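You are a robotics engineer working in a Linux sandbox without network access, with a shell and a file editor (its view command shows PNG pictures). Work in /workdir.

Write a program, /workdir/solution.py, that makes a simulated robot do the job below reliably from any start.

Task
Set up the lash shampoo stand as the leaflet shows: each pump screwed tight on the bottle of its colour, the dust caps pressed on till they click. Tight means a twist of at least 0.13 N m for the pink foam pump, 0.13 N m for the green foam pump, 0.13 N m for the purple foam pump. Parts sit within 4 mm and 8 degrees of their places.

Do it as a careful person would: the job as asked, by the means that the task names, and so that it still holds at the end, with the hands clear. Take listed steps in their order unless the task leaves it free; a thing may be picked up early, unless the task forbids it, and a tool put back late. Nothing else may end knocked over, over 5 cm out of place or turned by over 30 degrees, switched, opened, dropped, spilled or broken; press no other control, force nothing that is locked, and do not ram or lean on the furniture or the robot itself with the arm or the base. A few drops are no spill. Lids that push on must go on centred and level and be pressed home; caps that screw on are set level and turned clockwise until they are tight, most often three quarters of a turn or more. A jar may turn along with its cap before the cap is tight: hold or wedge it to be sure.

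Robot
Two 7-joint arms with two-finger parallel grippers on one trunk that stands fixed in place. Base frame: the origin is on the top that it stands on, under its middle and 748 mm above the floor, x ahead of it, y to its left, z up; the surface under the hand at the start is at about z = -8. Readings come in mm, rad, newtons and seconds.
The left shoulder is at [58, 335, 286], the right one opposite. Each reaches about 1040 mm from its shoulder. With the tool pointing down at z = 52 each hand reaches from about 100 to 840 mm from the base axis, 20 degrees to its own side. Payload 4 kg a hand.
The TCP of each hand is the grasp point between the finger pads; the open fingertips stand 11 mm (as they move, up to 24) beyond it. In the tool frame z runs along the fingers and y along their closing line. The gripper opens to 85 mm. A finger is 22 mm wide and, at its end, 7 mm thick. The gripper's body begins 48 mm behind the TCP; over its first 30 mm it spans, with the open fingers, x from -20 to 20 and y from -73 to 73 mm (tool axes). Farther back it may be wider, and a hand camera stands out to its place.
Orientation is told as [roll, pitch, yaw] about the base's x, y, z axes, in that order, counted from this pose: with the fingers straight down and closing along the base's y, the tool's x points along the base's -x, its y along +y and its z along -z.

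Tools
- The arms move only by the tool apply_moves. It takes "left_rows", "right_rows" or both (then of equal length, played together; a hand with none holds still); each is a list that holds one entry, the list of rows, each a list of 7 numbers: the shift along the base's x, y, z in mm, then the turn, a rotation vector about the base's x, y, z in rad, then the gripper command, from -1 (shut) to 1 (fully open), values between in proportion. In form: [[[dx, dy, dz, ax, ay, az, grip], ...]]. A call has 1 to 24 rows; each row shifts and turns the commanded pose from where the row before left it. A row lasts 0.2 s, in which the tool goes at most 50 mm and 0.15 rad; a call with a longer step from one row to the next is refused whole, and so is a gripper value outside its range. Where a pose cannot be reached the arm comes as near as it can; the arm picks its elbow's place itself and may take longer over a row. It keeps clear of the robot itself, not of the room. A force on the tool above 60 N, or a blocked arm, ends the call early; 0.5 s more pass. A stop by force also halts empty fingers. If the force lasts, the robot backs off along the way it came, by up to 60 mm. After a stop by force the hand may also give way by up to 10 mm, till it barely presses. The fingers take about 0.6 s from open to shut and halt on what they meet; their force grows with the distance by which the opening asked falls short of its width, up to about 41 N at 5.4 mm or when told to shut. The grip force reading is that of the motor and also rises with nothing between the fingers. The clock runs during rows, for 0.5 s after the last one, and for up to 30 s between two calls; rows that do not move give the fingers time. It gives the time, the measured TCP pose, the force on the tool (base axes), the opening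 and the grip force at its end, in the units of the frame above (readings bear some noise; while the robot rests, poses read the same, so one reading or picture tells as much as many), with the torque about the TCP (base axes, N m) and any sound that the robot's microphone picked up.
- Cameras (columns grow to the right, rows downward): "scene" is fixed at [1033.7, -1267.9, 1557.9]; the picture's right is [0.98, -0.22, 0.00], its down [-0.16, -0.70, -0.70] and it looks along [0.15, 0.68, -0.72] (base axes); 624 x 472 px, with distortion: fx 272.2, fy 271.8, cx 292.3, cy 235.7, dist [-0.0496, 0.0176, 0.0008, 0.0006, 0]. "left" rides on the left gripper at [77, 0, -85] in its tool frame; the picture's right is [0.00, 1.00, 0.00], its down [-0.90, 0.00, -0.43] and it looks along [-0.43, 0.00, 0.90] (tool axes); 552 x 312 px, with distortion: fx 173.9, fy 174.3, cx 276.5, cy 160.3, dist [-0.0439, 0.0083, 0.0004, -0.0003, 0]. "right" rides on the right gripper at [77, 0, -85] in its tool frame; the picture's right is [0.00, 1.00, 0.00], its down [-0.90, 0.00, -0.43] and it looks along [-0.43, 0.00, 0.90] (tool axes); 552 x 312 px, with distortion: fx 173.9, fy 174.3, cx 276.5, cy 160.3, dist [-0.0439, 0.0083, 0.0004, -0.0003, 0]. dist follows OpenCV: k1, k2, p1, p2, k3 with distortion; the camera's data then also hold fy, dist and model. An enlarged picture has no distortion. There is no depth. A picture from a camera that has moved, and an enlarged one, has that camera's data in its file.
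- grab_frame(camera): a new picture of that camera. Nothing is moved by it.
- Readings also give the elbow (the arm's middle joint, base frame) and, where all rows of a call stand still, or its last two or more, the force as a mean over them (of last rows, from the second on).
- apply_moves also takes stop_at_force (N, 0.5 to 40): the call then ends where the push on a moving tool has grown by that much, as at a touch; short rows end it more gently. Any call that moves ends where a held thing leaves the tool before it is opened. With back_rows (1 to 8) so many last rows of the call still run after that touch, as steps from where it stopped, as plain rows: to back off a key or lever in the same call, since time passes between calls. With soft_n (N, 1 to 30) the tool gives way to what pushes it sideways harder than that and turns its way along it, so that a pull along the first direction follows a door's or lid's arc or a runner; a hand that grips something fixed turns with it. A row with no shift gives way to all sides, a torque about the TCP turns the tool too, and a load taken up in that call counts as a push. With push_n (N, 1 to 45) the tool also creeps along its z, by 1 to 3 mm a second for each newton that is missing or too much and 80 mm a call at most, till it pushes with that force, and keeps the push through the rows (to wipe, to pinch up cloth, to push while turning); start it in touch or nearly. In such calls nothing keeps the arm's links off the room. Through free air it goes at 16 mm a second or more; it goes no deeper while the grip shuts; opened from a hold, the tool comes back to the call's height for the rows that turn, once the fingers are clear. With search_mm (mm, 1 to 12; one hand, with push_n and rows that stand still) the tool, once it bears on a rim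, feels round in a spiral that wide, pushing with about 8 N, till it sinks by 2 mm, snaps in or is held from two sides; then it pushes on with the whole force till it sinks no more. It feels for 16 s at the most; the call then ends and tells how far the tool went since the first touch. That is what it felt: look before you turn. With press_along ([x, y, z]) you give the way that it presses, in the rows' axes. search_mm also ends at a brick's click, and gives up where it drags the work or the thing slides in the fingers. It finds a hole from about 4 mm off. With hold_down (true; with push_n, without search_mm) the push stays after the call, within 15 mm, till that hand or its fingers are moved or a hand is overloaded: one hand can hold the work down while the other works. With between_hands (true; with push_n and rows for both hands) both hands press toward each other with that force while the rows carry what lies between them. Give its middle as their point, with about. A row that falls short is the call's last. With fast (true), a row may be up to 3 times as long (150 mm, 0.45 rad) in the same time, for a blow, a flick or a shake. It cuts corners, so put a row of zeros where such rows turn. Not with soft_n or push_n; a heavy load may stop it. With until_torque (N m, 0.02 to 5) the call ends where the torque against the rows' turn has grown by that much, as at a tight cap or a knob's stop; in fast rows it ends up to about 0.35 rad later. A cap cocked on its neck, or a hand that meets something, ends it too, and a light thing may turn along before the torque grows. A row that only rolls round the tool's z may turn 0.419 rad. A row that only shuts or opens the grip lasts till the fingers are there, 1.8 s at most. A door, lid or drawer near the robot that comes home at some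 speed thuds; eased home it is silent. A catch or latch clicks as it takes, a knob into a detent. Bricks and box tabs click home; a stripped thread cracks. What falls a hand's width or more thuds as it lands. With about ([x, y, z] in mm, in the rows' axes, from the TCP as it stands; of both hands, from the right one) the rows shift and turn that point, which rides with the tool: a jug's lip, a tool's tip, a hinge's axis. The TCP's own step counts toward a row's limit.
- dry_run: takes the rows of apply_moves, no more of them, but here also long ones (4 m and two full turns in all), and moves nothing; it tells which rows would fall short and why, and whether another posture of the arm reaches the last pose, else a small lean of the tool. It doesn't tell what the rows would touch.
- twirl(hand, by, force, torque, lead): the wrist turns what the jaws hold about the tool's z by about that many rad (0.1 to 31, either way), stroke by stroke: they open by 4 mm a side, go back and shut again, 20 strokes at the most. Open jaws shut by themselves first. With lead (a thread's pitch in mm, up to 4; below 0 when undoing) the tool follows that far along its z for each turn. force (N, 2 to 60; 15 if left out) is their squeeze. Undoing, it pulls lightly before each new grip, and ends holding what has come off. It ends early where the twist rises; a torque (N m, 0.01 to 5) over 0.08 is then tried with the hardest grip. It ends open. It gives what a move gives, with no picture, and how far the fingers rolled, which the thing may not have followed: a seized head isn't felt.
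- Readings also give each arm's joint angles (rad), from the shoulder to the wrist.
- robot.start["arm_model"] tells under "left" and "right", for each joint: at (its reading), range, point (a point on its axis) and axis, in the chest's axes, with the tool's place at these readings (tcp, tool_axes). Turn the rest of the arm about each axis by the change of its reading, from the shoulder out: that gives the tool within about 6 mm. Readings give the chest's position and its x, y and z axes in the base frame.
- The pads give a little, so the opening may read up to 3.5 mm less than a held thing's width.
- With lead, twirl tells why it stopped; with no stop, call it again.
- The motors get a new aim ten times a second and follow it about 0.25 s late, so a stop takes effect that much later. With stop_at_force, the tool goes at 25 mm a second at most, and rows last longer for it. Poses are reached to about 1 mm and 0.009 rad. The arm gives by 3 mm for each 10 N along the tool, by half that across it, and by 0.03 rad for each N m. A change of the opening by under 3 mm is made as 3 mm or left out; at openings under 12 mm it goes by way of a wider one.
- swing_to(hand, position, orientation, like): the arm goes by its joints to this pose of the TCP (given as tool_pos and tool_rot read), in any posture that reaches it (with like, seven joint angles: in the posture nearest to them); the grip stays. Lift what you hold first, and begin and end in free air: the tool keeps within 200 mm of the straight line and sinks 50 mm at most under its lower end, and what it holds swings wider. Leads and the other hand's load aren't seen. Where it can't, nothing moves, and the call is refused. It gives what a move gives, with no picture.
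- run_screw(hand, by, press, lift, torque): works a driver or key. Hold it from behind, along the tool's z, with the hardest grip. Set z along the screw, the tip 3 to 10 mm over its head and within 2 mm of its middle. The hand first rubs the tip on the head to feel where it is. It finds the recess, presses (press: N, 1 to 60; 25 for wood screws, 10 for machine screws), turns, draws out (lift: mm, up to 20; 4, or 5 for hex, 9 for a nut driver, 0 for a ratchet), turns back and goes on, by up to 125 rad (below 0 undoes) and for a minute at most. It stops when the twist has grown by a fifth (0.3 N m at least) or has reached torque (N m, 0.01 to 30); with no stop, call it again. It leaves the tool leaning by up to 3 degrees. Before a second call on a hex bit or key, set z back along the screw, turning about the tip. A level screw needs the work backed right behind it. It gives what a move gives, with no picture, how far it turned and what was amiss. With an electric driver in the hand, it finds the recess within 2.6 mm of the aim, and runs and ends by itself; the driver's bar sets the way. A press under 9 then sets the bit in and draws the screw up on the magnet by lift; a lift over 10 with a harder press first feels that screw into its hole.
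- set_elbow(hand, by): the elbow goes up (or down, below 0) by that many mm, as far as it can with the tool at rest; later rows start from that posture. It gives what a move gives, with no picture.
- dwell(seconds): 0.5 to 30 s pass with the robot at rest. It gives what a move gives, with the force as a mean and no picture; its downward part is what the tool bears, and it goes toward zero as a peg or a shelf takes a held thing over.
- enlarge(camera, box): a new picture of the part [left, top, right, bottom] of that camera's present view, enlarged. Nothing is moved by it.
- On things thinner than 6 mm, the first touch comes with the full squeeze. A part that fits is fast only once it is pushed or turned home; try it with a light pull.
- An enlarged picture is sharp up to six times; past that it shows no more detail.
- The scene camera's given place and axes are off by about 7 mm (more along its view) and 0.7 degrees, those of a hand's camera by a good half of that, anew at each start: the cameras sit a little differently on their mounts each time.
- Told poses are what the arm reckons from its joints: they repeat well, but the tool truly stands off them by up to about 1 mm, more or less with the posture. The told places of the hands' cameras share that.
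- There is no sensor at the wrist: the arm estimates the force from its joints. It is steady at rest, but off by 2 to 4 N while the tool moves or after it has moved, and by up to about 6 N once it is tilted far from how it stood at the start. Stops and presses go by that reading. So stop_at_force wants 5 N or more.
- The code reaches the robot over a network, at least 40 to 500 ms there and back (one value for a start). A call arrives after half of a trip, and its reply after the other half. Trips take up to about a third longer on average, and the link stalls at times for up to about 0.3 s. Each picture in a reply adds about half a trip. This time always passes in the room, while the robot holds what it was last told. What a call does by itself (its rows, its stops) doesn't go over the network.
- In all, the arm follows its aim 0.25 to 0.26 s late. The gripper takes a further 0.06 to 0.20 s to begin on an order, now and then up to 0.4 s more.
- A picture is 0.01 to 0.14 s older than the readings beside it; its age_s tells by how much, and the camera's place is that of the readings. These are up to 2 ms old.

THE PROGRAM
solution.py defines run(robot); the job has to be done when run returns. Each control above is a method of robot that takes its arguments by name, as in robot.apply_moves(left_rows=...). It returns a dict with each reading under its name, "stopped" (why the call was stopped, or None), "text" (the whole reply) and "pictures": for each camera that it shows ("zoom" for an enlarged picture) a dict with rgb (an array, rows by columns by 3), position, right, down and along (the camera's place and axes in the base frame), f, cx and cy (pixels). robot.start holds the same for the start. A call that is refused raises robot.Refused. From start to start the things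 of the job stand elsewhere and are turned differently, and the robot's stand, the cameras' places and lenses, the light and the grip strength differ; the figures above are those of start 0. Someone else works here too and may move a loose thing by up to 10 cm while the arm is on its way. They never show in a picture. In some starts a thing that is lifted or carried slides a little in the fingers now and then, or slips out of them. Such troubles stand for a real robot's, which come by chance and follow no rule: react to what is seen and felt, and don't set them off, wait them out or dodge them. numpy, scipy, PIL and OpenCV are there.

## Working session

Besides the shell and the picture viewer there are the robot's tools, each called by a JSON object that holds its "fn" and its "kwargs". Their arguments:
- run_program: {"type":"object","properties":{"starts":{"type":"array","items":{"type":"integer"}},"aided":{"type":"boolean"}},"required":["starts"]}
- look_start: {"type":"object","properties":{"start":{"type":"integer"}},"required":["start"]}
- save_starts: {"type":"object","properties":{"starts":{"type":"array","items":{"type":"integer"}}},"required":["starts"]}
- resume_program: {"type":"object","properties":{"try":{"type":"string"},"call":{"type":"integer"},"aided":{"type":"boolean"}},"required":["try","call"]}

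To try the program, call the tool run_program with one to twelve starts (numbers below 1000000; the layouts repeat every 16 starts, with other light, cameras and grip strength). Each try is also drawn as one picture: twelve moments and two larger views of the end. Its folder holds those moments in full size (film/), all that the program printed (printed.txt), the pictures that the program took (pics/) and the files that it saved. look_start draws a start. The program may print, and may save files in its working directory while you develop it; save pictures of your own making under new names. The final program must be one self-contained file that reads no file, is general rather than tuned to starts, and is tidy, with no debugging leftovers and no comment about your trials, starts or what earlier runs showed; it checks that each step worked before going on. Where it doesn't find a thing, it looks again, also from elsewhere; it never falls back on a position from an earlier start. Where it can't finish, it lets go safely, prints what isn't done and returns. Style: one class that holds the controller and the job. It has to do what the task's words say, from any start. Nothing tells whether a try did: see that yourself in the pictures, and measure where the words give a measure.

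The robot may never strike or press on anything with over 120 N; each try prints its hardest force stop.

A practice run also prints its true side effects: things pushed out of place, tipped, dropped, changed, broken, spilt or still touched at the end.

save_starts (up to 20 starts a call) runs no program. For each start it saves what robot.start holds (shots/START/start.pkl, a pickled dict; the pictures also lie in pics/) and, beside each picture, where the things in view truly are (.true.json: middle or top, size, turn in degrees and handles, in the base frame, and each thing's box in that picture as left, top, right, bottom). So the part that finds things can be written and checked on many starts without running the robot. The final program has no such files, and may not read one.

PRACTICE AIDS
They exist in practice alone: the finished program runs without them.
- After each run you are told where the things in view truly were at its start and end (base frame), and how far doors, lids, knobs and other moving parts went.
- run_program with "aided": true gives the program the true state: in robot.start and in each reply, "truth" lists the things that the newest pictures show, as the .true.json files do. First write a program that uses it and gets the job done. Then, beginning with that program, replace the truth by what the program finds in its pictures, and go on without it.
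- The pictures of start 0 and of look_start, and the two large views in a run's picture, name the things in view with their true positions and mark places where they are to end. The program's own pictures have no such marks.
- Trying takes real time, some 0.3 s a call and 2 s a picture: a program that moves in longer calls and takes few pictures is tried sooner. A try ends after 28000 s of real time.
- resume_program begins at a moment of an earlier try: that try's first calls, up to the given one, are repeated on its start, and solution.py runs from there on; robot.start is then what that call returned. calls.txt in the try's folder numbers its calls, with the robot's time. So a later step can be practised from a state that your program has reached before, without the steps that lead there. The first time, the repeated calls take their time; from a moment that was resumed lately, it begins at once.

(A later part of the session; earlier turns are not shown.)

```bash
cd /workdir; sed -n 305,400p src/00_head.py; sed -n 1,62p src/10_motion.py
```

```text
    rise, flare = np.diff(stations), np.diff(radii)
    # A band of the surface faces the eye where rise * (eye . outward) exceeds its limit.
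    limits = rise * radii[:-1] + flare * (eye[2] - stations[:-1])
    edges = []
    for k, (station, radius, shows) in enumerate(profile):
        circle = ring(0, 0, station, radius)
        faces = np.outer(circle[:, :2] @ eye[:2] / radius, rise[k:k + 2]) > limits[k:k + 2]
        convex = rise[k] * flare[k + 1] < flare[k] * rise[k + 1]
        edges.append(circle[faces.any(1) & (bool(shows) | (convex & ~faces.all(1)))])
        if abs(limits[k]) < rise[k] * norm(eye[:2]) and rise[k] > 2:
            share = ((np.arange(rise[k] // 2) + 0.5) / (rise[k] // 2))[:, None]
            half_angle = np.arccos(limits[k] / (rise[k] * norm(eye[:2])))
            for out in heading(np.arctan2(eye[1], eye[0]) + np.array([half_angle, -half_angle])):
                along = rise[k] * UP + flare[k] * out
                points = stations[k] * UP + radii[k] * out + share * along
                edges.append(np.hstack([points, np.tile(unit(along), (len(share), 1))]))
    edges = np.vstack(edges)
    sight = unit(eye - edges[:, :3])
    rays = edges[:, None, :3] + np.geomspace(1, 90, 22)[:, None] * sight[:, None]
    inside = norm(rays[..., :2]) < np.interp(rays[..., 2], stations, radii) - 0.25
    return edges[~inside.any(1) & (norm(np.cross(edges[:, 3:], sight)) > 0.3)]


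def edge_map(rgb):
    """Per pixel: the contrast of the edge there times the cosine and sine of twice its direction."""
    smooth = cv2.GaussianBlur(rgb.astype(np.float32), (0, 0), 1.0)
    bands = cv2.transform(smooth, np.array([[0.33, 0.34, 0.33], [0.7, -0.7, 0], [0, -0.7, 0.7]]))
    across, down = (cv2.Sobel(bands, -1, *order, scale=1 / 8) for order in ((1, 0), (0, 1)))
    light = cv2.blur(bands[..., 0], (11, 11)) + 40
    squared = np.dstack([(down ** 2 - across ** 2).sum(2), -2 * (across * down).sum(2)])
    return squared * (CONTRAST_UNIT / light / np.sqrt(norm(squared) + 1e-6))[..., None]


def squared_edges(edges):
    edges = edges.astype(np.float32)
    return edges * np.hypot(edges[..., :1], edges[..., 1:])


def tint(rgb):
    """Per pixel: red and blue against green as one complex number, whose angle is the hue."""
    red, green, blue = np.moveaxis(np.log(rgb.astype(np.float32) + 10), -1, 0)
    return red - green + 1j * (blue - green)


def colour_map(rgb, hue):
    """Per pixel: how much it looks like a hue, from 0 to 1."""
    relative = tint(rgb) * np.complex64(np.exp(-1j * hue))
    return np.clip((np.abs(relative) - 0.16) / 0.12, 0, 1) * np.clip((0.42 - np.abs(np.angle(relative))) / 0.16, 0, 1)


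def peaks(scores, apart, count):
    """Row and column of the highest local tops of a map."""
    tops = np.argwhere((scores == ndimage.maximum_filter(scores, int(2 * apart / MAP_CELL))) & (scores > 0))
    return tops[np.argsort(-scores[tuple(tops.T)])[:count]]


def sample(image, pixels):
    """Values of an image at pixels (n x m x 2); zero outside it."""
    return cv2.remap(image, pixels.astype(np.float32), None, cv2.INTER_LINEAR)


def level_freedom(shift, rise, turn=0.0, tilt=0.0):
    """The shifts and turns, one to a row, by which a thing on the table may be off."""
    sizes = np.array([shift, shift, rise, tilt, tilt, turn], float)
    return np.diag(sizes)[sizes > 0]


def twisted(pose, twist, about):
    """A pose after a shift and a turn (six numbers) about a point."""
    axes = turn_matrix(twist[3:])
    return make_pose(about + twist[:3] - axes @ about, axes) @ pose


class LashStandJob:
    """The robot's controller and the job."""

    def __init__(self, robot):
        self.robot = robot
        self.state = dict(robot.start)
        self.arm_model = robot.start["arm_model"]
        self.opening = {hand: 85.0 for hand in HANDS}
        self.held = {hand: None for hand in HANDS}
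        self.parked = set()
        self.table = SAFE_HEIGHT - 60
        self.fixed = {}
        self.parts = [Record(kind=kind, colour=colour, foot=None, axis=UP, seat=None, seen_at=None, tried=[],
                             missed_at=None, in_doubt=False, fast=False, failures=0)
                      for kind, colours in (("bottle", COLOURS), ("pump", COLOURS), ("brush", (None,) * 2), ("cap", (None,) * 3))
                      for colour in colours]
        self.pockets, self.hues = {}, {}
        self.clicks = 0
        self.field = None
        self.lenses = {hand: {key: picture[key] for key in ("f", "cx", "cy")} for hand, picture in robot.start["pictures"].items()}
        self.camera_error = {hand: np.eye(4) for hand in HANDS}
        self.random = np.random.default_rng(0)

    # ------------------------------------------------------------------ robot

    def call(self, control, **arguments):
        reply = getattr(self.robot, control)(**arguments)
        self.state.update(reply)
        self.clicks += bool(re.search(r"heard:.*(snap|click)", reply["text"]))
        return reply

    def pose(self, hand):
        axes = Rotation.from_euler("xyz", self.state[hand + "_tool_rot"]).as_matrix() @ TOOL_DOWN
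        return make_pose(self.state[hand + "_tool_pos"], axes)

    def angles(self, hand):
        return np.array(self.state[hand + "_joint angles"])

    def rows(self, hand, steps):
        grip = float(np.clip(self.opening[hand] / 42.5 - 1, -1, 1))
        return {hand + "_rows": [[[float(v) for v in step] + [grip] for step in steps]]}

    def play(self, hand, steps, **options):
        """Runs rows in as many calls as it takes and returns the last reply."""
        for chunk in np.array_split(np.asarray(steps, float), -(-len(steps) // 24)):
            reply = self.call("apply_moves", **self.rows(hand, chunk), **options)
            if reply["stopped"]:
                break
        self.check_grip(hand)
        return reply

    def check_grip(self, hand):
        held = self.held[hand]
        if held and self.state[hand + "_opening"] < held.opening - 2.5:
            held.part.seen_at, self.held[hand] = self.pose(hand)[:3, 3], None
            raise Trouble(f"the {self.name(held.part)} slipped out of the fingers")

    @staticmethod
    def name(part):
        return f"{part.colour} {part.kind}" if part.colour else part.kind

    def set_jaws(self, hand, opening):
        self.opening[hand] = float(np.clip(opening, 0, 85))
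        self.play(hand, np.zeros((1, 6)))
        return self.state[hand + "_opening"]

    def move(self, hand, goal, stride=40.0, **options):
        """Moves straight to a pose nearby."""
        return self.play(hand, leg(self.pose(hand), goal, stride), **options)

    def lower(self, hand, goal, force=6.0):
        """Moves straight toward a pose till the tool meets something; tells whether it did."""
        for _ in range(4):
            before, idle = self.pose(hand)[:3, 3], np.array(self.state[hand + "_contact_force"])
            stopped = self.move(hand, goal, 10.0, stop_at_force=force)["stopped"]
            pushed = np.dot(idle - self.state[hand + "_contact_force"], unit(goal[:3, 3] - before))
            if pushed > force + 1 or not stopped:
                return pushed > force + 1
            if norm(self.pose(hand)[:3, 3] - before) < 1.0:
                break
        return True

    def settle(self, hand, goal):
        """Moves to a pose and takes out what the arm misses it by."""
        for _ in range(3):
```

```bash
cd /workdir; cat src/35_fit.py src/38_depth.py src/40_find.py
```

```text
    # ------------------------------------------------------------------ fitting shapes to pictures

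    @staticmethod
    def middle(kind, pose):
        return transform(pose, [UP * 0.6 * SHAPES[kind][-1][1] if kind in SHAPES else fixed_edges(kind)[:, :3].mean(0)])[0]

    def screened(self, eye, points, skip=(), above=-np.inf):
        """Whether a fixed thing, of those that reach above a height, stands between the eye and each point."""
        way, blocked = unit(eye - points), np.zeros(points.shape[:-1], bool)
        for pose, half in self.boxes(skip):
            if pose[2, 3] + np.abs(pose[2, :3]) @ half > above:
                start, step = (points - pose[:3, 3]) @ pose[:3, :3], way @ pose[:3, :3] + 1e-9
                ends = (-half - start) / step, (half - start) / step
                blocked |= np.maximum(np.minimum(*ends).max(-1), 4) < np.minimum(np.maximum(*ends).min(-1), norm(eye - points))
        return blocked

    def hidden(self, eye, points, skip, spheres=()):
        """Whether a known thing, or one of the spheres, stands between the eye and each point."""
        way = unit(eye - points)
        spheres = np.vstack([np.reshape(spheres, (-1, 4))] + [
            placed(self.part_pose(part), part_spheres(part.kind)) for part in self.parts
            if part.foot is not None and not any(part is other for other in skip)
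            and norm(part.foot - points.mean(0)) < 330])
        along = way @ spheres[:, :3].T - (way * points).sum(1)[:, None]
        aside = cdist(points, spheres[:, :3], "sqeuclidean") - np.maximum(along, 0) ** 2
        return (aside < spheres[:, 3] ** 2).any(1) | self.screened(eye, points, skip)

    def visible_edges(self, view, kind, pose, skip):
        """Points and tangents, in the base frame, of the edges of a thing that should show in a picture."""
        eye = self.camera_pose(view)[:3, 3]
        edges = part_edges(kind, (eye - pose[:3, 3]) @ pose[:3, :3]) if kind in PROFILES else fixed_edges(kind)
        edges = np.hstack([transform(pose, edges[:, :3]), edges[:, 3:] @ pose[:3, :3].T])
        pixels = self.project(view, edges[:, :3])
        edges = edges[np.all((pixels > 4) & (pixels < np.array(view.rgb.shape[1::-1]) - 5), axis=1)]
        in_front = view.fingers if "load" in skip else np.vstack([view.fingers, view.load])
        return edges[~self.hidden(eye, edges[:, :3], [kind, *skip], in_front)] if len(edges) else edges

    def probe(self, view, edges, offsets):
        """How clearly the picture shows each edge (0 to 1) when it is moved sideways by each offset."""
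        points, tangents = edges[:, :3], edges[:, 3:]
        normals = unit(np.cross(points - self.camera_pose(view)[:3, 3], tangents))
        step = self.project(view, points + tangents) - self.project(view, points)
        angle = 2 * np.arctan2(step[:, 1:], step[:, :1])
        found = squared_edges(sample(view.edges, self.project(view, points[:, None] + offsets[:, None] * normals[:, None])))
        contrast = np.sqrt(np.maximum(found[..., 0] * np.cos(angle) + found[..., 1] * np.sin(angle), 0))
        pixel = norm(points[0] - self.camera_pose(view)[:3, 3]) / view.f
        peak = ndimage.maximum_filter1d(contrast, 2 * int(2 * pixel / (offsets[1] - offsets[0])) + 3, axis=1) + 1e-9
        return (contrast / peak) ** 4 * peak ** 2 / (peak ** 2 + (3 * view.noise) ** 2), normals

    def fit(self, kind, pose, views, freedom, skip=(), rounds=(1.0, 0.35, 0.15)):
        """Moves a thing till its edges lie on those in the pictures; returns its pose and how well they do.

        The rows of 'freedom' are the shifts and turns by which it may be off."""
        middle, score, moved = self.middle(kind, pose), 0.0, np.zeros(len(freedom))
        for scale in rounds:
            seen = [(view, self.visible_edges(view, kind, pose, skip)) for view in views]
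            seen = [(view, edges) for view, edges in seen if len(edges) > 5]
            if not seen:
                return pose, 0.0
            reach = max(2.5 * scale * (norm(freedom[:, :3]) + (40 if kind in SHAPES else 100) * norm(freedom[:, 3:])).max(), 4.0)
            offsets = np.linspace(-reach, reach, 81)
            table, normals = map(np.vstack, zip(*(self.probe(view, edges, offsets) for view, edges in seen)))
            table -= table.mean(1, keepdims=True)
            arms = np.vstack([edges[:, :3] for _, edges in seen]) - middle
            slopes = np.hstack([normals, np.cross(arms, normals)]) @ freedom.T * 40 / reach
            mean, spread = np.zeros(len(freedom)), scale ** 2 * np.eye(len(freedom))
            for blur in (3.0, 2.0, 1.2, 0.7, 0.4, 0.2):
                trials = self.random.multivariate_normal(mean, spread, 60 * len(freedom))
                columns = 40 + trials @ slopes.T
                spots = np.dstack([columns, np.broadcast_to(np.arange(len(table)), columns.shape)])
                scores = sample(ndimage.gaussian_filter1d(table, blur, axis=1), spots).mean(1)
                best = trials[np.argsort(0.004 * scores.max() * norm(moved + trials) ** 2 - scores)[:8 * len(freedom)]]
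                mean, spread = best.mean(0), 0.8 * np.atleast_2d(np.cov(best.T)) + 0.2 * spread
            pose, score = twisted(pose, mean @ freedom, middle), scores.max() * len(table) / (len(table) + 30)
            moved += mean
        return pose, score

    def edge_rays(self, view, pose):
        """The stand's edges in its own frame, and the rays in the camera's frame along which a picture shows them."""
        edges, offsets = self.visible_edges(view, "stand", pose, ()), np.linspace(-2, 2, 41)
        table, normals = self.probe(view, edges, offsets)
        best = table.argmax(1)
        clear = (table.max(1) > 0.5) & (np.abs(offsets[best]) < 1.9)
        found = edges[:, :3] + offsets[best, None] * normals
        edges = np.hstack([edges[:, :3] - pose[:3, 3], edges[:, 3:]]).reshape(-1, 3) @ pose[:3, :3]
        return edges.reshape(-1, 6)[clear], unit(transform(np.linalg.inv(self.camera_pose(view)), found))[clear]

    def calibrate(self, views):
        """Finds the stand's pose, and how each hand camera sits on its mount, from pictures of the stand."""
        for size in (5.0, 1.0):
            matches, guess = [], self.fixed["stand"]
            for view in views:
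                pose, score = self.fit("stand", guess, [view], np.diag([size] * 3 + [size / 250] * 3))
                if score > 0.3:
                    matches.append((view, *self.edge_rays(view, pose)))

            def unpack(x):
                errors = {hand: twisted(np.eye(4), x[k:k + 6] * ((1,) * 3 + (0.003,) * 3), np.zeros(3))
                          for hand, k in zip(HANDS, (0, 6))}
                return errors, twisted(guess, np.r_[x[12:15], 0, 0, x[15] * 0.01], guess[:3, 3])

            def misses(x):
                errors, stand = unpack(x)
                result = [x[:12] * 0.15]
                for view, edges, rays in matches:
                    camera = np.linalg.inv(stand) @ view.told @ errors[view.hand]
                    across = unit(np.cross(rays @ camera[:3, :3].T, edges[:, 3:]))
                    result.append(((edges[:, :3] - camera[:3, 3]) * across).sum(1))
                return np.concatenate(result)

            solution = least_squares(misses, np.zeros(16), loss="soft_l1", f_scale=0.5)
            self.camera_error, self.fixed["stand"] = unpack(solution.x)
        self.table = self.fixed["stand"][2, 3] - STAND_SIZE[2]

    # ------------------------------------------------------------------ obstacles

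    def depth_view(self, pair):
        """Depths along the view, where there is enough to see, from two pictures side by side."""
        first, second = (self.camera_pose(view) for view in pair)
        right = unit(second[:3, 3] - first[:3, 3])
        down = unit(np.cross(first[:3, 2], right))
        axes = np.stack([right, down, np.cross(right, down)], 1)
        view = Record(**vars(pair[0]))
        view.told = make_pose(first[:3, 3], axes) @ np.linalg.inv(self.camera_error[view.hand])
        rays = self.rays(view, np.dstack(np.meshgrid(np.arange(-64.0, 552), np.arange(312.0))))
        pixels = [self.project(each, pose[:3, 3] + rays) for each, pose in zip(pair, (first, second))]
        images = [sample(cv2.GaussianBlur(each.rgb, (0, 0), 0.7), where) for each, where in zip(pair, pixels)]
        matcher = cv2.StereoSGBM_create(0, 64, 5, P1=150, P2=1500, disp12MaxDiff=1, preFilterCap=31, uniquenessRatio=15,
                                        speckleWindowSize=60, speckleRange=1, mode=cv2.STEREO_SGBM_MODE_HH)
        shift = matcher.compute(*images)[:, 64:] / 16
        edges = squared_edges(sample(view.edges, pixels[0][:, 64:]))
        usable = (shift > 4) & (norm(edges) - edges[..., 0] > 2 * (4 * view.noise) ** 2)
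        usable &= cv2.erode(sample(view.clear, pixels[0][:, 64:]), np.ones((7, 7))) > 0.9
        view.depth = np.where(usable, view.f * norm(second[:3, 3] - first[:3, 3]) / np.maximum(shift, 1), 0).astype(np.float32)
        return view

    def obstacle_points(self, pairs):
        """Points above the table on which two places of the camera agree."""
        views = [self.depth_view(pair) for pair in pairs]
        clouds = []
        for view in views:
            rows, columns = np.nonzero(view.depth)
            local = np.column_stack([(np.stack([columns, rows], 1) - view.centre) / view.f, np.ones(len(rows))])
            clouds.append(transform(self.camera_pose(view), local * view.depth[rows, columns, None]))
        points = np.vstack(clouds)
        points = points[(points[:, 2] > self.table + 35) & (points[:, 2] < SAFE_HEIGHT - 30) & (norm(points[:, :2]) < 1300)]
        agree, deny = np.zeros(len(points)), np.zeros(len(points))
        for view in views:
            columns, rows = np.rint(np.clip(self.project(view, points), -1, 600)).astype(int).T
            seen = np.flatnonzero((columns >= 0) & (columns < 552) & (rows >= 0) & (rows < 312))
            depth = (points[seen] - view.told[:3, 3]) @ view.told[:3, 2]
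            found = view.depth[rows[seen], columns[seen]]
            miss = (found - depth) / (6 + (depth / 130) ** 2)
            agree[seen] += (found > 0) & (np.abs(miss) < 1)
            deny[seen] += miss > 3
        return points[(agree >= 2) & (agree > 2 * deny)]

    def map_obstacles(self, points):
        """Makes a field of distances to what stands high on the table and has no shape of its own here."""
        self.field = None
        points = points[(points[:, 2] > self.table + 55) & (self.gaps(points) > 28)]
        for name, size in (("stand", STAND_SIZE[:2] + 40), ("pump tray", TRAY_SIZE), ("bottle tray", TRAY_SIZE)):
            if name in self.fixed:
                points = points[(np.abs(transform(np.linalg.inv(self.fixed[name]), points)[:, :2]) > size / 2).any(1)]
        origin, cell, shape = np.array([-100.0, -800.0, self.table]), 8.0, (170, 230)
        cells = np.rint((points - origin) / cell).astype(int)
        cells = cells[((cells[:, :2] >= 0) & (cells[:, :2] < shape)).all(1)]
        heights, counts = np.zeros(shape), np.zeros(shape)
        np.maximum.at(heights, tuple(cells[:, :2].T), cells[:, 2] + 1)
        np.add.at(counts, tuple(cells[:, :2].T), 1)
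        heights = ndimage.grey_closing(heights * (ndimage.uniform_filter(counts, 3) > 0.7), 9)
        distance = ndimage.distance_transform_edt(np.arange(52) >= heights[..., None], cell) - cell / 2
        if heights.any():
            self.field = Record(origin=origin, cell=cell, distance=distance.astype(np.float32))

    # ------------------------------------------------------------------ finding things

    def overhead(self, views, z, colour=None):
        """A map of the edges, or of a colour, that the pictures agree on in the level plane at z."""
        grid = np.dstack([*np.meshgrid(MAP_X, MAP_Y), np.full((len(MAP_Y), len(MAP_X)), z)])
        total, weights = np.zeros(grid.shape[:2] + (1 if colour else 2,), np.float32), np.zeros(grid.shape[:2], np.float32)
        for view in views:
            rows, columns = np.nonzero(sample(view.clear, self.project(view, grid[::8, ::8])))
            if len(rows) == 0:
                continue
            window = tuple(slice(max(8 * k.min() - 8, 0), 8 * k.max() + 8) for k in (rows, columns))
            pixels = self.project(view, grid[window])
            in_sight = ~self.screened(view.told[:3, 3], grid[window][1::3, 1::3], above=z + 20)
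            weight = sample(view.clear, pixels) * unit(view.told[:3, 3] - grid[window])[..., 2] ** 3
            weight *= cv2.resize(in_sight.astype(np.float32), weight.shape[::-1])
            if colour:
                layers = colour_map(sample(cv2.blur(view.rgb, (3, 3)), pixels), self.hues[colour])[..., None]
            else:
                layers = squared_edges(edge_map(sample(view.rgb, pixels)))
                layers /= cv2.dilate(norm(layers), np.ones((5, 5)))[..., None] + (3 * view.noise) ** 2
                layers -= cv2.GaussianBlur(layers, (0, 0), 4)
            total[window] += weight[..., None] * layers
            weights[window] += weight
        return total / (weights[..., None] + 0.6)

    def sweep(self, views, edges, yaws, count, blur=0.5):
        """The level poses on the table at which the pictures show a set of level edges best."""
        reach = int(norm(edges[:, :2]).max() / MAP_CELL) + 2
        layers = cv2.split(cv2.GaussianBlur(self.overhead(views, self.table + edges[0, 2]), (0, 0), blur))
        best, best_yaw = np.zeros((2, *layers[0].shape), np.float32)
        for yaw in yaws:
            cells = np.rint(edges[:, :3] @ yaw_matrix(yaw).T / MAP_CELL).astype(int) + reach
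            angle, score = 2 * (np.arctan2(edges[:, 4], edges[:, 3]) + yaw), 0
            for layer, weights in zip(layers, (np.cos(angle), np.sin(angle))):
                kernel = np.zeros((2 * reach + 1,) * 2, np.float32)
                np.add.at(kernel, (cells[:, 1], cells[:, 0]), weights / len(edges))
                score += cv2.filter2D(layer, -1, kernel, borderType=cv2.BORDER_CONSTANT)
            best_yaw[score > best], best = yaw, np.maximum(best, score)
        return [make_pose([MAP_X[column], MAP_Y[row], self.table], yaw_matrix(best_yaw[row, column]))
                for row, column in peaks(best, 20, count)]

    def best_views(self, views, point, count):
        """The pictures that show a point largest, first those in which nothing stands before it."""
        seen = [view for view in views if sample(view.clear, self.project(view, point[None, None]))[0, 0] > 0.5]
        eyes = np.reshape([view.told[:3, 3] for view in seen], (-1, 3))
        coarseness = norm(eyes - point) / [view.f for view in seen]
        return [seen[k] for k in np.lexsort([coarseness, self.screened(eyes, point + 0 * eyes, above=point[2] + 20)])[:count]]

    def best_fit(self, kind, guesses, views, freedom, skip=()):
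        """The best fit, as pose and score, that any of several guesses leads to."""
        def fitted(guess, rounds):
            chosen = self.best_views(views, self.middle(kind, guess), 6 if kind in SHAPES else 12)
            return self.fit(kind, guess, chosen, freedom(guess) if callable(freedom) else freedom, skip, rounds)

        rough = sorted((fitted(guess, (1.0,)) for guess in guesses), key=lambda result: -result[1])
        return max((fitted(pose, (0.5, 0.2)) for pose, _ in rough[:3]), key=lambda result: result[1], default=(None, 0.0))

    def find_stand(self, views, table):
        """The stand's pose and its score, if the table's top is at about this height."""
        rise = UP * (table + STAND_SIZE[2] - self.table)
        guesses = self.sweep(views, fixed_edges("stand") + np.r_[rise, 0, 0, 0], np.radians(np.arange(0, 360, 5)), 2, 1.5)
        return self.best_fit("stand", [shifted(guess, rise) for guess in guesses], views, level_freedom(4, 4, 0.04))

    def find_trays(self, views):
        """Finds the two trays, and the rack and the brush sockets on them."""
        trays = []
        for place in self.sweep(views, rectangle(0, 0, TRAY_RIM, TRAY_SIZE), np.radians(np.arange(0, 180, 3)), 12, 1.2):
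            if len(trays) < 2 and all(norm(place[:3, 3] - other[:3, 3]) > TRAY_SIZE[0] - 10 for other in trays):
                trays.append(self.best_fit("tray", [place], views, level_freedom(3, 0, 0.025))[0])
        for kind, name in (("rack", "pump tray"), ("sockets", "bottle tray")):
            guesses = [tray @ make_pose(np.zeros(3), yaw_matrix(turn)) for tray in trays for turn in (0, np.pi)]
            if guesses:
                self.fixed[kind] = self.best_fit(kind, guesses, views, level_freedom(1.5, 0, 0.005))[0]
                trays.sort(key=lambda tray: norm(tray[:3, 3] - self.fixed[kind][:3, 3]))
                self.fixed[name] = trays.pop(0)

    def find_leaflet(self, points, views):
        """Finds the leaflet as the sloping plane that holds most points at most heights."""
        points = np.unique(np.rint((points - UP * self.table) / 6), axis=0) * 6
        layers = (points[:, 2] // 24).astype(int)

        def support(yaw):
            offsets = points @ heading(yaw + np.pi / 2) - points[:, 2] / np.tan(LEAFLET_SLOPE)
            counts = np.histogram2d(offsets, layers, (np.arange(-1300, 1301, 4), np.arange(15)))[0]
            totals = np.sqrt(ndimage.uniform_filter1d(counts, 4, axis=0).clip(0)).sum(1)
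            return totals.max(), yaw, totals.argmax() * 4 - 1300, offsets

        _, yaw, offset, offsets = max(map(support, np.radians(np.arange(0, 360, 1.5))), key=lambda found: found[0])
        along = points[np.abs(offsets - offset) < 10] @ heading(yaw)
        along = along[np.abs(along - np.median(along)) < 280]
        guess = make_pose(heading(yaw) * np.percentile(along, (1, 99)).mean() + heading(yaw + np.pi / 2) * offset
                          + UP * self.table, yaw_matrix(yaw))
        fits = [self.fit("leaflet", shifted(guess, aside * guess[:3, 0]), views, level_freedom(10, 0.5, 0.03))
                for aside in range(-90, 91, 30)]
        self.fixed["leaflet"] = max(fits, key=lambda result: result[1])[0]

    def spots(self, part, views, rest):
        """Points at which the pictures hint at a part that rests in a certain way, with a heading if they tell one."""
        station, height, rise = rest
        if part.colour:
            layer = self.overhead(views, self.table + height, part.colour)[..., 0]
            layer = cv2.GaussianBlur(layer, (0, 0), 3) - 1.6 * cv2.GaussianBlur(layer, (0, 0), 25) - 0.04
            return [(np.array([MAP_X[column], MAP_Y[row], self.table + height]), None) for row, column in peaks(layer, 25, 6)]
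        if rise == 1:
            edges = ring(0, 0, height, np.interp(station, *np.array(PROFILES[part.kind]).T[:2]))
            return [(pose[:3, 3] + UP * height, None) for pose in self.sweep(views, edges, [0.0], 30)]
        edges = part_edges(part.kind, np.array([400.0, 0.0, station]))[:, [2, 1, 0, 5, 4, 3]]
        edges = (edges - (station, 0, 0, 0, 0, 0)) * (np.sqrt(1 - rise ** 2), 1, 0, 1, 1, 0) + (0, 0, height, 0, 0, 0)
        return [(pose[:3, 3] + UP * height, np.arctan2(pose[1, 0], pose[0, 0]))
                for pose in self.sweep(views, edges, np.radians(np.arange(0, 360, 7.5)), 30)]

    @staticmethod
    def looseness(pose, size, may_lean=False):
        """The shifts and turns by which a part that rests on the table may be off."""
        if abs(pose[2, 2]) > 0.9999 and not may_lean:
            return level_freedom(size, 0.6 * size)
        return np.vstack([level_freedom(size, 0.6 * size), np.hstack([np.zeros((2, 3)), pose[:3, :2].T * 0.03 * size])])

    def likeness(self, part, pose, views):
        """One where the pictures show a part's colour, or a lying brush's black handle, at a pose; else less."""
        def pixels(points):
            return [sample(cv2.blur(view.rgb, (3, 3)), self.project(view, transform(pose, points)[None]))[0] for view in views]

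        if part.colour:
            collar = np.vstack([ring(0, 0, station, 12)[:, :3] for station in ((73, 82) if part.kind == "pump" else (19, 73, 86))])
            return min(0.3 + 4 * max((colour_map(rgb, self.hues[part.colour]).mean() for rgb in pixels(collar)), default=0), 1.0)
        if part.kind == "brush" and pose[2, 2] < 0.9:
            shades = zip(pixels(np.outer(range(15, 55, 5), UP)), pixels(np.outer(range(62, 95, 4), UP)))
            return np.clip(max(((np.median(tip) + 10) / (np.median(handle) + 10) for handle, tip in shades), default=0) - 0.8, 0.3, 1.0)
        return 1.0

    def steadiness(self, part, pose):
        """One where known things bear a part on both sides of its middle and it doesn't reach into them; else less."""
        spheres = part_spheres(part.kind)
        gaps, from_fixed = (self.gaps(transform(pose, spheres[:, :3]), skip) - spheres[:, 3] for skip in ([part], self.parts))
        beside = (spheres[:, 2] - 0.6 * SHAPES[part.kind][-1][1]) * norm(pose[:2, 2])
        floating = max(gaps[beside < 12].min(), gaps[beside > -12].min())
        sunk = -from_fixed.min() if pose[2, 2] < 0.9 else 0
        return np.clip(1.4 - max(floating, sunk - 6) / 10, 0.5, 1.0)

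    def credit(self, part, pose, views):
        """A factor for the score of a part's edges at a pose."""
        return self.likeness(part, pose, views) * self.steadiness(part, pose)

    def is_other(self, part, point):
        """Whether a point that was spotted lies within some other part, but for the pump under a cap."""
        pumps = [other for other in self.parts if part.kind == "cap" and other.kind == "pump" and other.fast]
        return self.gaps(point, [part, "floor", *pumps, *self.fixed]) < 1

    def search(self, part, views, rests, near, reach=1200):
        """Poses, with scores and the best first, at which the pictures may show a part; those far from a point count less."""
        found = []
        for rest in rests:
            station, height, rise = rest
            spots = [(point, yaw) for point, yaw in self.spots(part, views, rest) if norm((point - near)[:2]) < reach
                     and self.gaps(point - UP * 12 * (height < 40 and rise == 1), self.parts) > -3 and not self.is_other(part, point)]
            for point, yaw in spots[:4 if part.colour else 12]:
                yaws = [0.0] if abs(rise) == 1 else np.radians(np.arange(0, 360, 24)) if yaw is None else (yaw, yaw + np.pi)
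                axes = heading(np.array(yaws)) * np.sqrt(1 - rise ** 2) + UP * rise
                guesses = [make_pose(point - station * axis, axis_frame(axis)) for axis in axes]
                pose, score = self.best_fit(part.kind, guesses, views, lambda pose: self.looseness(pose, 4), [part])
                score *= self.credit(part, pose, self.best_views(views, point, 6)) * np.interp(norm(point - near), (200, 600), (1, 0.6))
                found.append((pose @ CAP_FLIP if part.kind == "cap" and pose[:3, 2] @ part.axis < -0.5 else pose, score))
                if part.colour and score > 2 * SEEN:
                    return found[-1:]
        return list(distinct(sorted(found, key=lambda result: -result[1]), lambda result: result[0], 8, 25))
```

```bash
cd /workdir; cat src/45_locate.py src/50_handle.py
```

```text
    # ------------------------------------------------------------------ keeping track of things

    def survey_table(self):
        surveys = [self.survey(hand) for hand in sorted(HANDS, key=lambda hand: hand in self.parked)]
        return [first + second for first, second in zip(*surveys)]

    def close_views(self, target, distance, radius, count, sights=None):
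        """Pictures of a place from several sides, by the hand that is better placed for it."""
        views = []
        for hand in sorted(HANDS, key=lambda hand: norm(target - self.shoulder(hand)) + 170 * (hand in self.parked)):
            if len(views) < count:
                views += self.look_around(hand, target, distance, radius, count - len(views), sights)
        return views

    def get_bearings(self):
        """Surveys the table, calibrates the cameras on the stand, and finds all that stands there."""
        for hand in HANDS:
            self.move(hand, shifted(self.pose(hand), UP * max(SAFE_HEIGHT - self.pose(hand)[2, 3], 0)))
        pairs, close = self.survey_table()
        wide = [view for pair in pairs for view in pair]
        self.fixed, self.field = {}, None
        pose, score = max((self.find_stand(wide, table) for table in (-10.0, 0.0)), key=lambda result: result[1])
        if score < HINT:
            raise Trouble("the stand is nowhere to be seen")
        self.fixed["stand"] = pose
        above = self.best_views(close, pose[:3, 3], 16)
        self.calibrate(above)
        points = self.obstacle_points(pairs)
        self.find_leaflet(points, wide)
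        self.map_obstacles(points)
        around = [view for hand in HANDS[::-1] for view in self.look_around(hand, self.fixed["stand"][:3, 3], 245, 95, 5, by_turning=True)]
        self.calibrate(around + above)
        self.read_dots(around + above)
        points = self.obstacle_points(pairs)
        self.field = None
        self.find_leaflet(points, wide)
        self.find_trays(close)
        doubtful = self.find_parts(close)
        self.map_obstacles(points)
        for part in doubtful:
            with contextlib.suppress(Trouble):
                self.locate(part, everywhere=False)

    def read_dots(self, views):
        """Gives each colour the hue of its dot on the stand, and the pocket behind that dot."""
        tints = []
        for dot in transform(self.fixed["stand"], [(x, y, 0) for x, y in DOTS]):
            seen = [tint(sample(cv2.blur(view.rgb, (3, 3)), self.project(view, dot[None, None]))) for view in self.best_views(views, dot, 12)]
            tints.append(np.median(np.real(seen)) + 1j * np.median(np.imag(seen)))
        order = max(itertools.permutations(COLOURS), key=lambda order: np.cos(np.angle(tints) - [HUES[colour] for colour in order]).sum())
        self.pockets = dict(zip(order, POCKETS))
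        self.hues = {colour: np.clip(hue - 0.05, HUES[colour] - 0.25, HUES[colour] + 0.25) for colour, hue in zip(order, np.angle(tints))}

    def find_parts(self, views):
        """Finds the loose parts in the survey's pictures; returns those that need a closer look."""
        doubtful = []
        for _, alike in itertools.groupby(self.parts, self.name):
            found = None
            for part in alike:
                tray = self.fixed.get("pump tray" if part.kind in ("pump", "cap") else "bottle tray", self.fixed["stand"])
                part.foot, part.seen_at = None, tray[:3, 3]
                found = found or self.search(part, views, RESTS[part.kind][:3 if part.kind == "pump" else 1], part.seen_at)
                free = (result for result in found if self.gaps(self.middle(part.kind, result[0]), list(self.fixed)) > 0)
                pose, score = next(free, (None, 0.0))
                if score > HINT:
                    self.note(part, pose)
                if score < SEEN + 0.03:
                    doubtful.append(part)
        return doubtful

    def note(self, part, pose):
        part.foot, part.axis, part.seen_at = pose[:3, 3], pose[:3, 2], self.middle(part.kind, pose)

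    def recognise(self, part, pose, views, size=4.0):
        """How well the pictures show a part at about a pose; if well enough, notes just where."""
        pose, score = self.fit(part.kind, pose, views, self.looseness(pose, size, may_lean=True), [part])
        if abs(pose[2, 2]) > 0.96:
            upright = make_pose(np.zeros(3), axis_frame(UP * np.sign(pose[2, 2])))
            upright = shifted(upright, self.middle(part.kind, pose) - self.middle(part.kind, upright))
            upright, upright_score = self.fit(part.kind, upright, views, self.looseness(upright, 2.0), [part], (0.6, 0.2))
            if upright_score > 0.85 * score:
                pose, score = upright, upright_score
        score *= self.credit(part, pose, views)
        if score > SEEN:
            self.note(part, pose)
        return score

    def inspect(self, part, pose):
        """Looks closely whether a part is at about a pose, and whether the loose ones round it still are at theirs."""
        middle = self.middle(part.kind, pose)
        views = self.close_views(middle, 215, 85, 2, transform(pose, part_spheres(part.kind)[:, :3]) + 12 * UP)
        score = self.recognise(part, pose, views)
        if score < (SEEN if part.kind == "cap" else SURE):
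            for found, found_score in self.search(part, views, RESTS[part.kind], middle, 70)[:1]:
                score = max(score, self.recognise(part, found, views, 2.0)) if found_score > score else score
        for other in self.parts:
            if score > SEEN and other is not part and other.foot is not None and other.seat is None:
                other_pose = self.part_pose(other)
                in_view = [len(self.visible_edges(view, other.kind, other_pose, [other])) > 55 for view in views]
                if all(in_view) and self.recognise(other, other_pose, views, 2.0) <= SEEN:
                    other.in_doubt = True
        return score > SEEN

    def scan(self, point):
        """Wide pictures of the table round a point, from sides that leave little of it hidden."""
        point = np.r_[point[:2], self.table + 30]
        floor = np.vstack([ring(*point, radius)[::4, :3] for radius in range(15, 130, 25)])
        return self.close_views(point, 310, 170, 4, floor[self.gaps(floor, self.parts) > 3])

    def locate(self, part, everywhere=True):
        """Finds a part: where it was last seen, else round there, else anywhere on the table or under the rack."""
        part.in_doubt = False
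        if part.foot is not None and self.inspect(part, self.part_pose(part)):
            return
        part.foot, part.seat = None, None
        scans = [lambda: self.scan(part.seen_at), lambda: self.survey_table()[1],
                 lambda: self.scan(self.middle("rack", self.fixed.get("rack", self.fixed["stand"])))]
        for scan in scans if everywhere else scans[:1]:
            views = scan()
            found = self.search(part, views, RESTS[part.kind], part.seen_at)
            if not found or found[0][1] < SURE:
                found = sorted(found + self.search(part, views, ODD_RESTS[part.kind], part.seen_at), key=lambda result: -result[1])
            if any(score > HINT / 2 and self.inspect(part, pose) for pose, score in found[:3]):
                return
        raise Trouble(f"the {self.name(part)} is nowhere to be seen")

    def confirm(self, part, hand):
        """A last look at a part from just before the grasp; returns the level shift by which it was off."""
        pose = self.part_pose(part)
        view = self.look(hand, part.seen_at, 0.55 * SHAPES[part.kind][-1][1] + 15)
        across, up, along = axis_frame(unit(part.seen_at - view.told[:3, 3])).T
        freedom = np.array([[*(1.5 * across), 0, 0, 0], [*(1.5 * up), 0, 0, 0], [0, 0, 0, *(0.02 * along)]])
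        found, score = self.fit(part.kind, pose, [view], freedom[:2 + (abs(part.axis[2]) < 0.9999)], [part])
        if score > 0.8 * SEEN and norm(found[:3, 3] - part.foot) < 7:
            self.note(part, found)
        elif len(self.visible_edges(view, part.kind, pose, [part])) > 40:
            unchanged = part.missed_at is not None and norm(part.missed_at - part.foot) < 4
            part.missed_at = part.foot
            if not unchanged:
                raise Trouble(f"the {self.name(part)} is no longer where it was")
        return (part.seen_at - self.middle(part.kind, pose)) * (1, 1, 0)

    def check_stand(self, hand):
        """Looks where the stand is now and takes the seated parts along; returns by how far it has moved."""
        before = self.fixed["stand"]
        pose, score = self.fit("stand", before, [self.look(hand, before[:3, 3], 115)], level_freedom(1.5, 0, 0.012))
        if score < SEEN:
            views = self.look_around(hand, before[:3, 3], 300, 170, 3)
            pose, score = self.fit("stand", before, views, level_freedom(4, 0, 0.03))
            if score < SEEN:
                pose, score = self.find_stand(views, self.table)
            if score < HINT:
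                raise Trouble("the stand is no longer to be seen")
        self.fixed["stand"] = shifted(pose, UP * (before[2, 3] - pose[2, 3]))
        for part in self.parts:
            if part.seat is not None:
                self.note_seated(part, part.seat)
        corners = [(-POCKETS[0][0], 0, 0), (POCKETS[0][0], 0, 0)]
        return norm(transform(self.fixed["stand"], corners) - transform(before, corners)).max()

    def note_seated(self, part, seat):
        part.seat = seat
        self.note(part, make_pose(transform(self.fixed["stand"], [seat])[0], np.eye(3)))

    # ------------------------------------------------------------------ handling parts

    def reach_for(self, grasp, then=()):
        """Brings a hand to where it is a straight way from a grasp; tells whether it could."""
        return self.travel(grasp.grip.hand, shifted(grasp.pose, -60 * grasp.pose[:3, 2]), [grasp.pose, *then], grasp.grip.opening)

    def close_on(self, part, grasp, correction):
        """Goes on to a grasp, shifted by a correction, and shuts the fingers on the part; returns their opening."""
        hand, goal = grasp.grip.hand, shifted(grasp.pose, correction)
        part.tried.append(goal)
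        self.move(hand, shifted(goal, -30 * goal[:3, 2]))
        if self.lower(hand, goal, 8.0) and norm(self.pose(hand)[:3, 3] - goal[:3, 3]) > 4:
            raise Trouble(f"the fingers met something on their way to the {self.name(part)}")
        self.settle(hand, goal)
        opening = self.set_jaws(hand, grasp.grip.width - SQUEEZE[part.kind])
        if not -3.8 < opening - grasp.grip.width < 4.5:
            raise Trouble(f"the fingers did not close on the {self.name(part)}")
        return opening

    def take(self, part, grasps):
        """Picks a part up by the first grasp that the arm can get to; returns the hand, or None."""
        for grasp in distinct(grasps, lambda grasp: grasp.pose, 10):
            hand, way_out = grasp.grip.hand, self.way_out(part, grasp)
            if way_out and self.reach_for(grasp, shifted(grasp.pose, way_out)):
                break
        else:
            return None
        opening = self.close_on(part, grasp, self.confirm(part, hand))
        tool = self.pose(hand)
        in_hand = np.linalg.inv(tool) @ self.part_pose(part)
        axis = unit(in_hand[:3, 2] * (1, 0, 1))
        held_point = (in_hand[:3, 3] + grasp.grip.station * in_hand[:3, 2]) * (1, 0, 1)
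        self.held[hand] = Record(part=part, width=grasp.grip.width, opening=opening, tries=0,
                                 in_hand=make_pose(held_point - grasp.grip.station * axis, axis_frame(axis)))
        part.foot, part.seat = None, None
        for way in way_out:
            self.move(hand, shifted(tool, way), 20.0)
        self.check_hold(hand)
        return hand

    def nudge(self, part):
        """Pushes a part that can't be gripped where it lies a little way toward free room."""
        for push in distinct(self.pushes(part), lambda push: push.pose, 8):
            hand, hover, end = push.hand, shifted(push.pose, -60 * push.pose[:3, 2]), shifted(push.pose, push.way)
            if self.travel(hand, hover, [push.pose, end], 1.0):
                part.tried.append(push.pose)
                if not self.lower(hand, push.pose):
                    self.move(hand, end, 10.0, stop_at_force=7)
                    self.note(part, shifted(self.part_pose(part), 0.7 * (self.pose(hand)[:3, 3] - push.pose[:3, 3])))
                    self.move(hand, push.pose, 15.0)
                return self.back_off()
        raise Trouble(f"found no way to grip the {self.name(part)}")

    def check_hold(self, hand):
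        """Looks at how the held part lies in the fingers; returns by how far its ends have slid."""
        held, tool = self.held[hand], self.pose(hand)
        kind, before = held.part.kind, tool @ held.in_hand
        view = self.look(hand, self.middle(kind, before), 0.55 * SHAPES[kind][-1][1] + 12)
        freedom = np.array([[*tool[:3, 0], 0, 0, 0], [*tool[:3, 2], 0, 0, 0], [0, 0, 0, *(0.02 * tool[:3, 1])]])
        kept, score = self.fit(kind, before, [view], 0.4 * freedom, ["load"], (1.0, 0.5))
        shifts = [out * tool[:3, 2] for out in (-6, 0, 6, 12)]
        shifts += [along * before[:3, 2] for along in (-32, -24, -16, -8, 8, 16, 24) if abs(along) < 1.5 * SAG[kind] + 9]
        guesses = [twisted(before, np.r_[shift, turn * tool[:3, 1]], tool[:3, 3] + 12 * tool[:3, 2] - shift)
                   for shift in shifts for turn in (-0.4, -0.2, 0, 0.2, 0.4)]
        slid, slid_score = max((self.fit(kind, guess, [view], 3 * freedom, ["load"]) for guess in guesses),
                               key=lambda result: result[1])
        pose = slid if slid_score > max(1.15 * score, score + 0.07, SEEN + 0.03) else kept
        held.in_hand = np.linalg.inv(tool) @ pose
        ends = [(0, 0, 0), (0, 0, SHAPES[kind][-1][1])]
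        return norm(transform(pose, ends) - transform(before, ends)).max()

    def let_go(self, hand):
        """Opens the fingers where the held part stands, and draws the hand back."""
        held, self.held[hand] = self.held[hand], None
        pose = self.pose(hand)
        self.note(held.part, pose @ held.in_hand)
        held.part.tried = []
        self.set_jaws(hand, held.width + 10)
        self.move(hand, shifted(pose, -20 * pose[:3, 2]), 10.0)
        self.move(hand, shifted(pose, -55 * pose[:3, 2]))

    def set_down(self, hand, seat):
        """Sets the held part on a tray so that it can be taken by a better grasp."""
        for pose in distinct(self.rest_options(hand, seat), lambda pose: pose, 12):
            if self.travel(hand, shifted(pose, UP * 50), [pose]):
                self.check_hold(hand)
                self.move(hand, shifted(pose, UP * 15))
                self.lower(hand, shifted(pose, -UP * 8))
                return self.let_go(hand)
        raise Trouble(f"found no place to set the {self.name(self.held[hand].part)} down")

    def upright_over(self, hand, seat):
        """The pose, nearest to the hand's own, in which the held part stands on a seat."""
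        part = self.pose(hand) @ self.held[hand].in_hand
        lean = np.cross(part[:3, 2], UP)
        axes = turn_matrix(unit(lean) * np.arctan2(norm(lean), part[2, 2])) @ part[:3, :3]
        return make_pose(transform(self.fixed["stand"], [seat])[0], axes) @ np.linalg.inv(self.held[hand].in_hand)

    def carry(self, hand, seat):
        """Brings the held part upright over its seat; tells whether the arm can."""
        held = self.held[hand]
        rise = UP * (SEAT_WAY[held.part.kind] + SAG[held.part.kind] + MARGIN)
        for _ in range(4):
            poses, costs = self.seat_options(hand, held.part.kind, held.in_hand, held.width, seat)
            costs += 0.15 * self.effort(hand, poses)
            options = poses[np.argsort(costs)[:np.isfinite(costs).sum()]]
            if not any(self.travel(hand, shifted(pose, rise), [pose]) for pose in distinct(options, lambda pose: pose, 8)):
                return False
            if max(self.check_hold(hand), self.check_stand(hand)) < 4:
                break
        return True

    def insert(self, hand, seat):
        """Lowers the held part onto its seat, feeling round for the opening where it meets a rim."""
        held = self.held[hand]
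        kind, goal = held.part.kind, self.upright_over(hand, seat)
        height, step = SEAT_WAY[kind] + 8, {"brush": 1.2, "bottle": 1.3}.get(kind, 2.0)
        offsets = [np.zeros(3)] + [step * ring_number * heading(2 * np.pi * k / (6 * ring_number))
                                   for ring_number in (1, 2) for k in range(6 * ring_number)]
        for taps, offset in enumerate(offsets):
            self.settle(hand, shifted(goal, offset + UP * height))
            if not self.lower(hand, shifted(goal, offset - UP * 9)):
                raise Trouble(f"the {self.name(held.part)} met nothing where its seat should be")
            height = self.pose(hand)[2, 3] - goal[2, 3]
            if height < (6 if taps < 4 else min(SEAT_WAY[kind] - 10, 25)):
                return
            height += 4
            self.move(hand, shifted(self.pose(hand), UP * 4))
            if taps % 5 == 0 and max(self.check_hold(hand), self.check_stand(hand)) > 4:
                raise Trouble(f"the {self.name(held.part)} or the stand has shifted")
            if kind == "cap" and taps == 6:
                held.in_hand = held.in_hand @ CAP_FLIP
                raise Trouble("the cap seems to be upside down")
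        raise Trouble(f"the {self.name(held.part)} did not go in")

    def back_off(self):
        """Takes both hands out from among the things, the upper one first."""
        for hand in sorted(HANDS, key=lambda hand: -self.pose(hand)[2, 3]):
            pose, held = self.pose(hand), self.held[hand]
            if pose[2, 3] < SAFE_HEIGHT - 40:
                if not held and self.state[hand + "_opening"] > self.opening[hand] + 2:
                    self.set_jaws(hand, self.state[hand + "_opening"] + 9)
                ways = [UP * 100, UP * 50] if held else [-65 * pose[:3, 2], UP * 65]
                costs = [self.rate(hand, shifted(pose, way / 2)[None], [way / 2], self.opening[hand], [], self.load(hand), -50)[0]
                         for way in ways]
                self.move(hand, shifted(pose, ways[int(np.argmin(np.add(costs, (0, 2))))]), 20.0)
            if not self.parked and not held and self.pose(OTHER[hand])[2, 3] < pose[2, 3] and self.fixed:
                with contextlib.suppress(Trouble):
                    self.park(hand)

    def pick_up(self, part, seat):
        """Takes a part, if it can by a grasp that also serves to seat it; returns the hand, or None."""
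        direct = self.grasps(part, seat)
        return (self.take(part, [grasp for grasp in direct if grasp.cost < 9]) or self.take(part, self.grasps(part))
                or self.take(part, direct) or self.take(part, self.grasps(part, play=5.0)))

    def holder(self, part):
        return next((hand for hand in HANDS if self.held[hand] and self.held[hand].part is part), None)

    def bring(self, part, seat):
        """Puts a part on its seat, with a change of grip where that is needed, and sees that it is there."""
        for _ in range(6):
            if not self.holder(part):
                self.locate(part)
                for other in [other for other in self.parts if other.in_doubt]:
                    with contextlib.suppress(Trouble):
                        self.locate(other, everywhere=False)
                if self.is_on(part, seat):
                    return
                if not self.pick_up(part, seat):
                    self.nudge(part)
                    continue
            hand = self.holder(part)
            self.held[hand].tries += 1
            if self.held[hand].tries <= 2 and self.fit_to_seat(hand) and self.carry(hand, seat):
                self.insert(hand, seat)
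                self.let_go(hand)
            else:
                self.set_down(hand, seat)
        raise Trouble(f"the {self.name(part)} does not sit in its place")

    def fit_to_seat(self, hand):
        """Whether the fingers hold the part by a stretch that stays clear of its seat."""
        held = self.held[hand]
        station = transform(np.linalg.inv(held.in_hand), [(0, 0, 12)])[0, 2]
        return abs(station - HOLDS[held.part.kind][0][0]) < 20

    def is_on(self, part, seat, leeway=7.0):
        """Whether a part stands on a seat; if so, it is taken to go with the stand from now on."""
        def miss():
            return transform(np.linalg.inv(self.fixed["stand"]), [part.seen_at])[0] - self.middle(part.kind, make_pose(seat, np.eye(3)))

        part.seat = None
        if part.axis[2] > 0.99 and abs(miss()[2]) < leeway:
            if 2 < norm(miss()[:2]) < 110:
                self.check_stand(min(HANDS, key=lambda hand: hand in self.parked))
            if norm(miss()[:2]) < 4.5:
                self.note_seated(part, seat)
        return part.seat is not None
```

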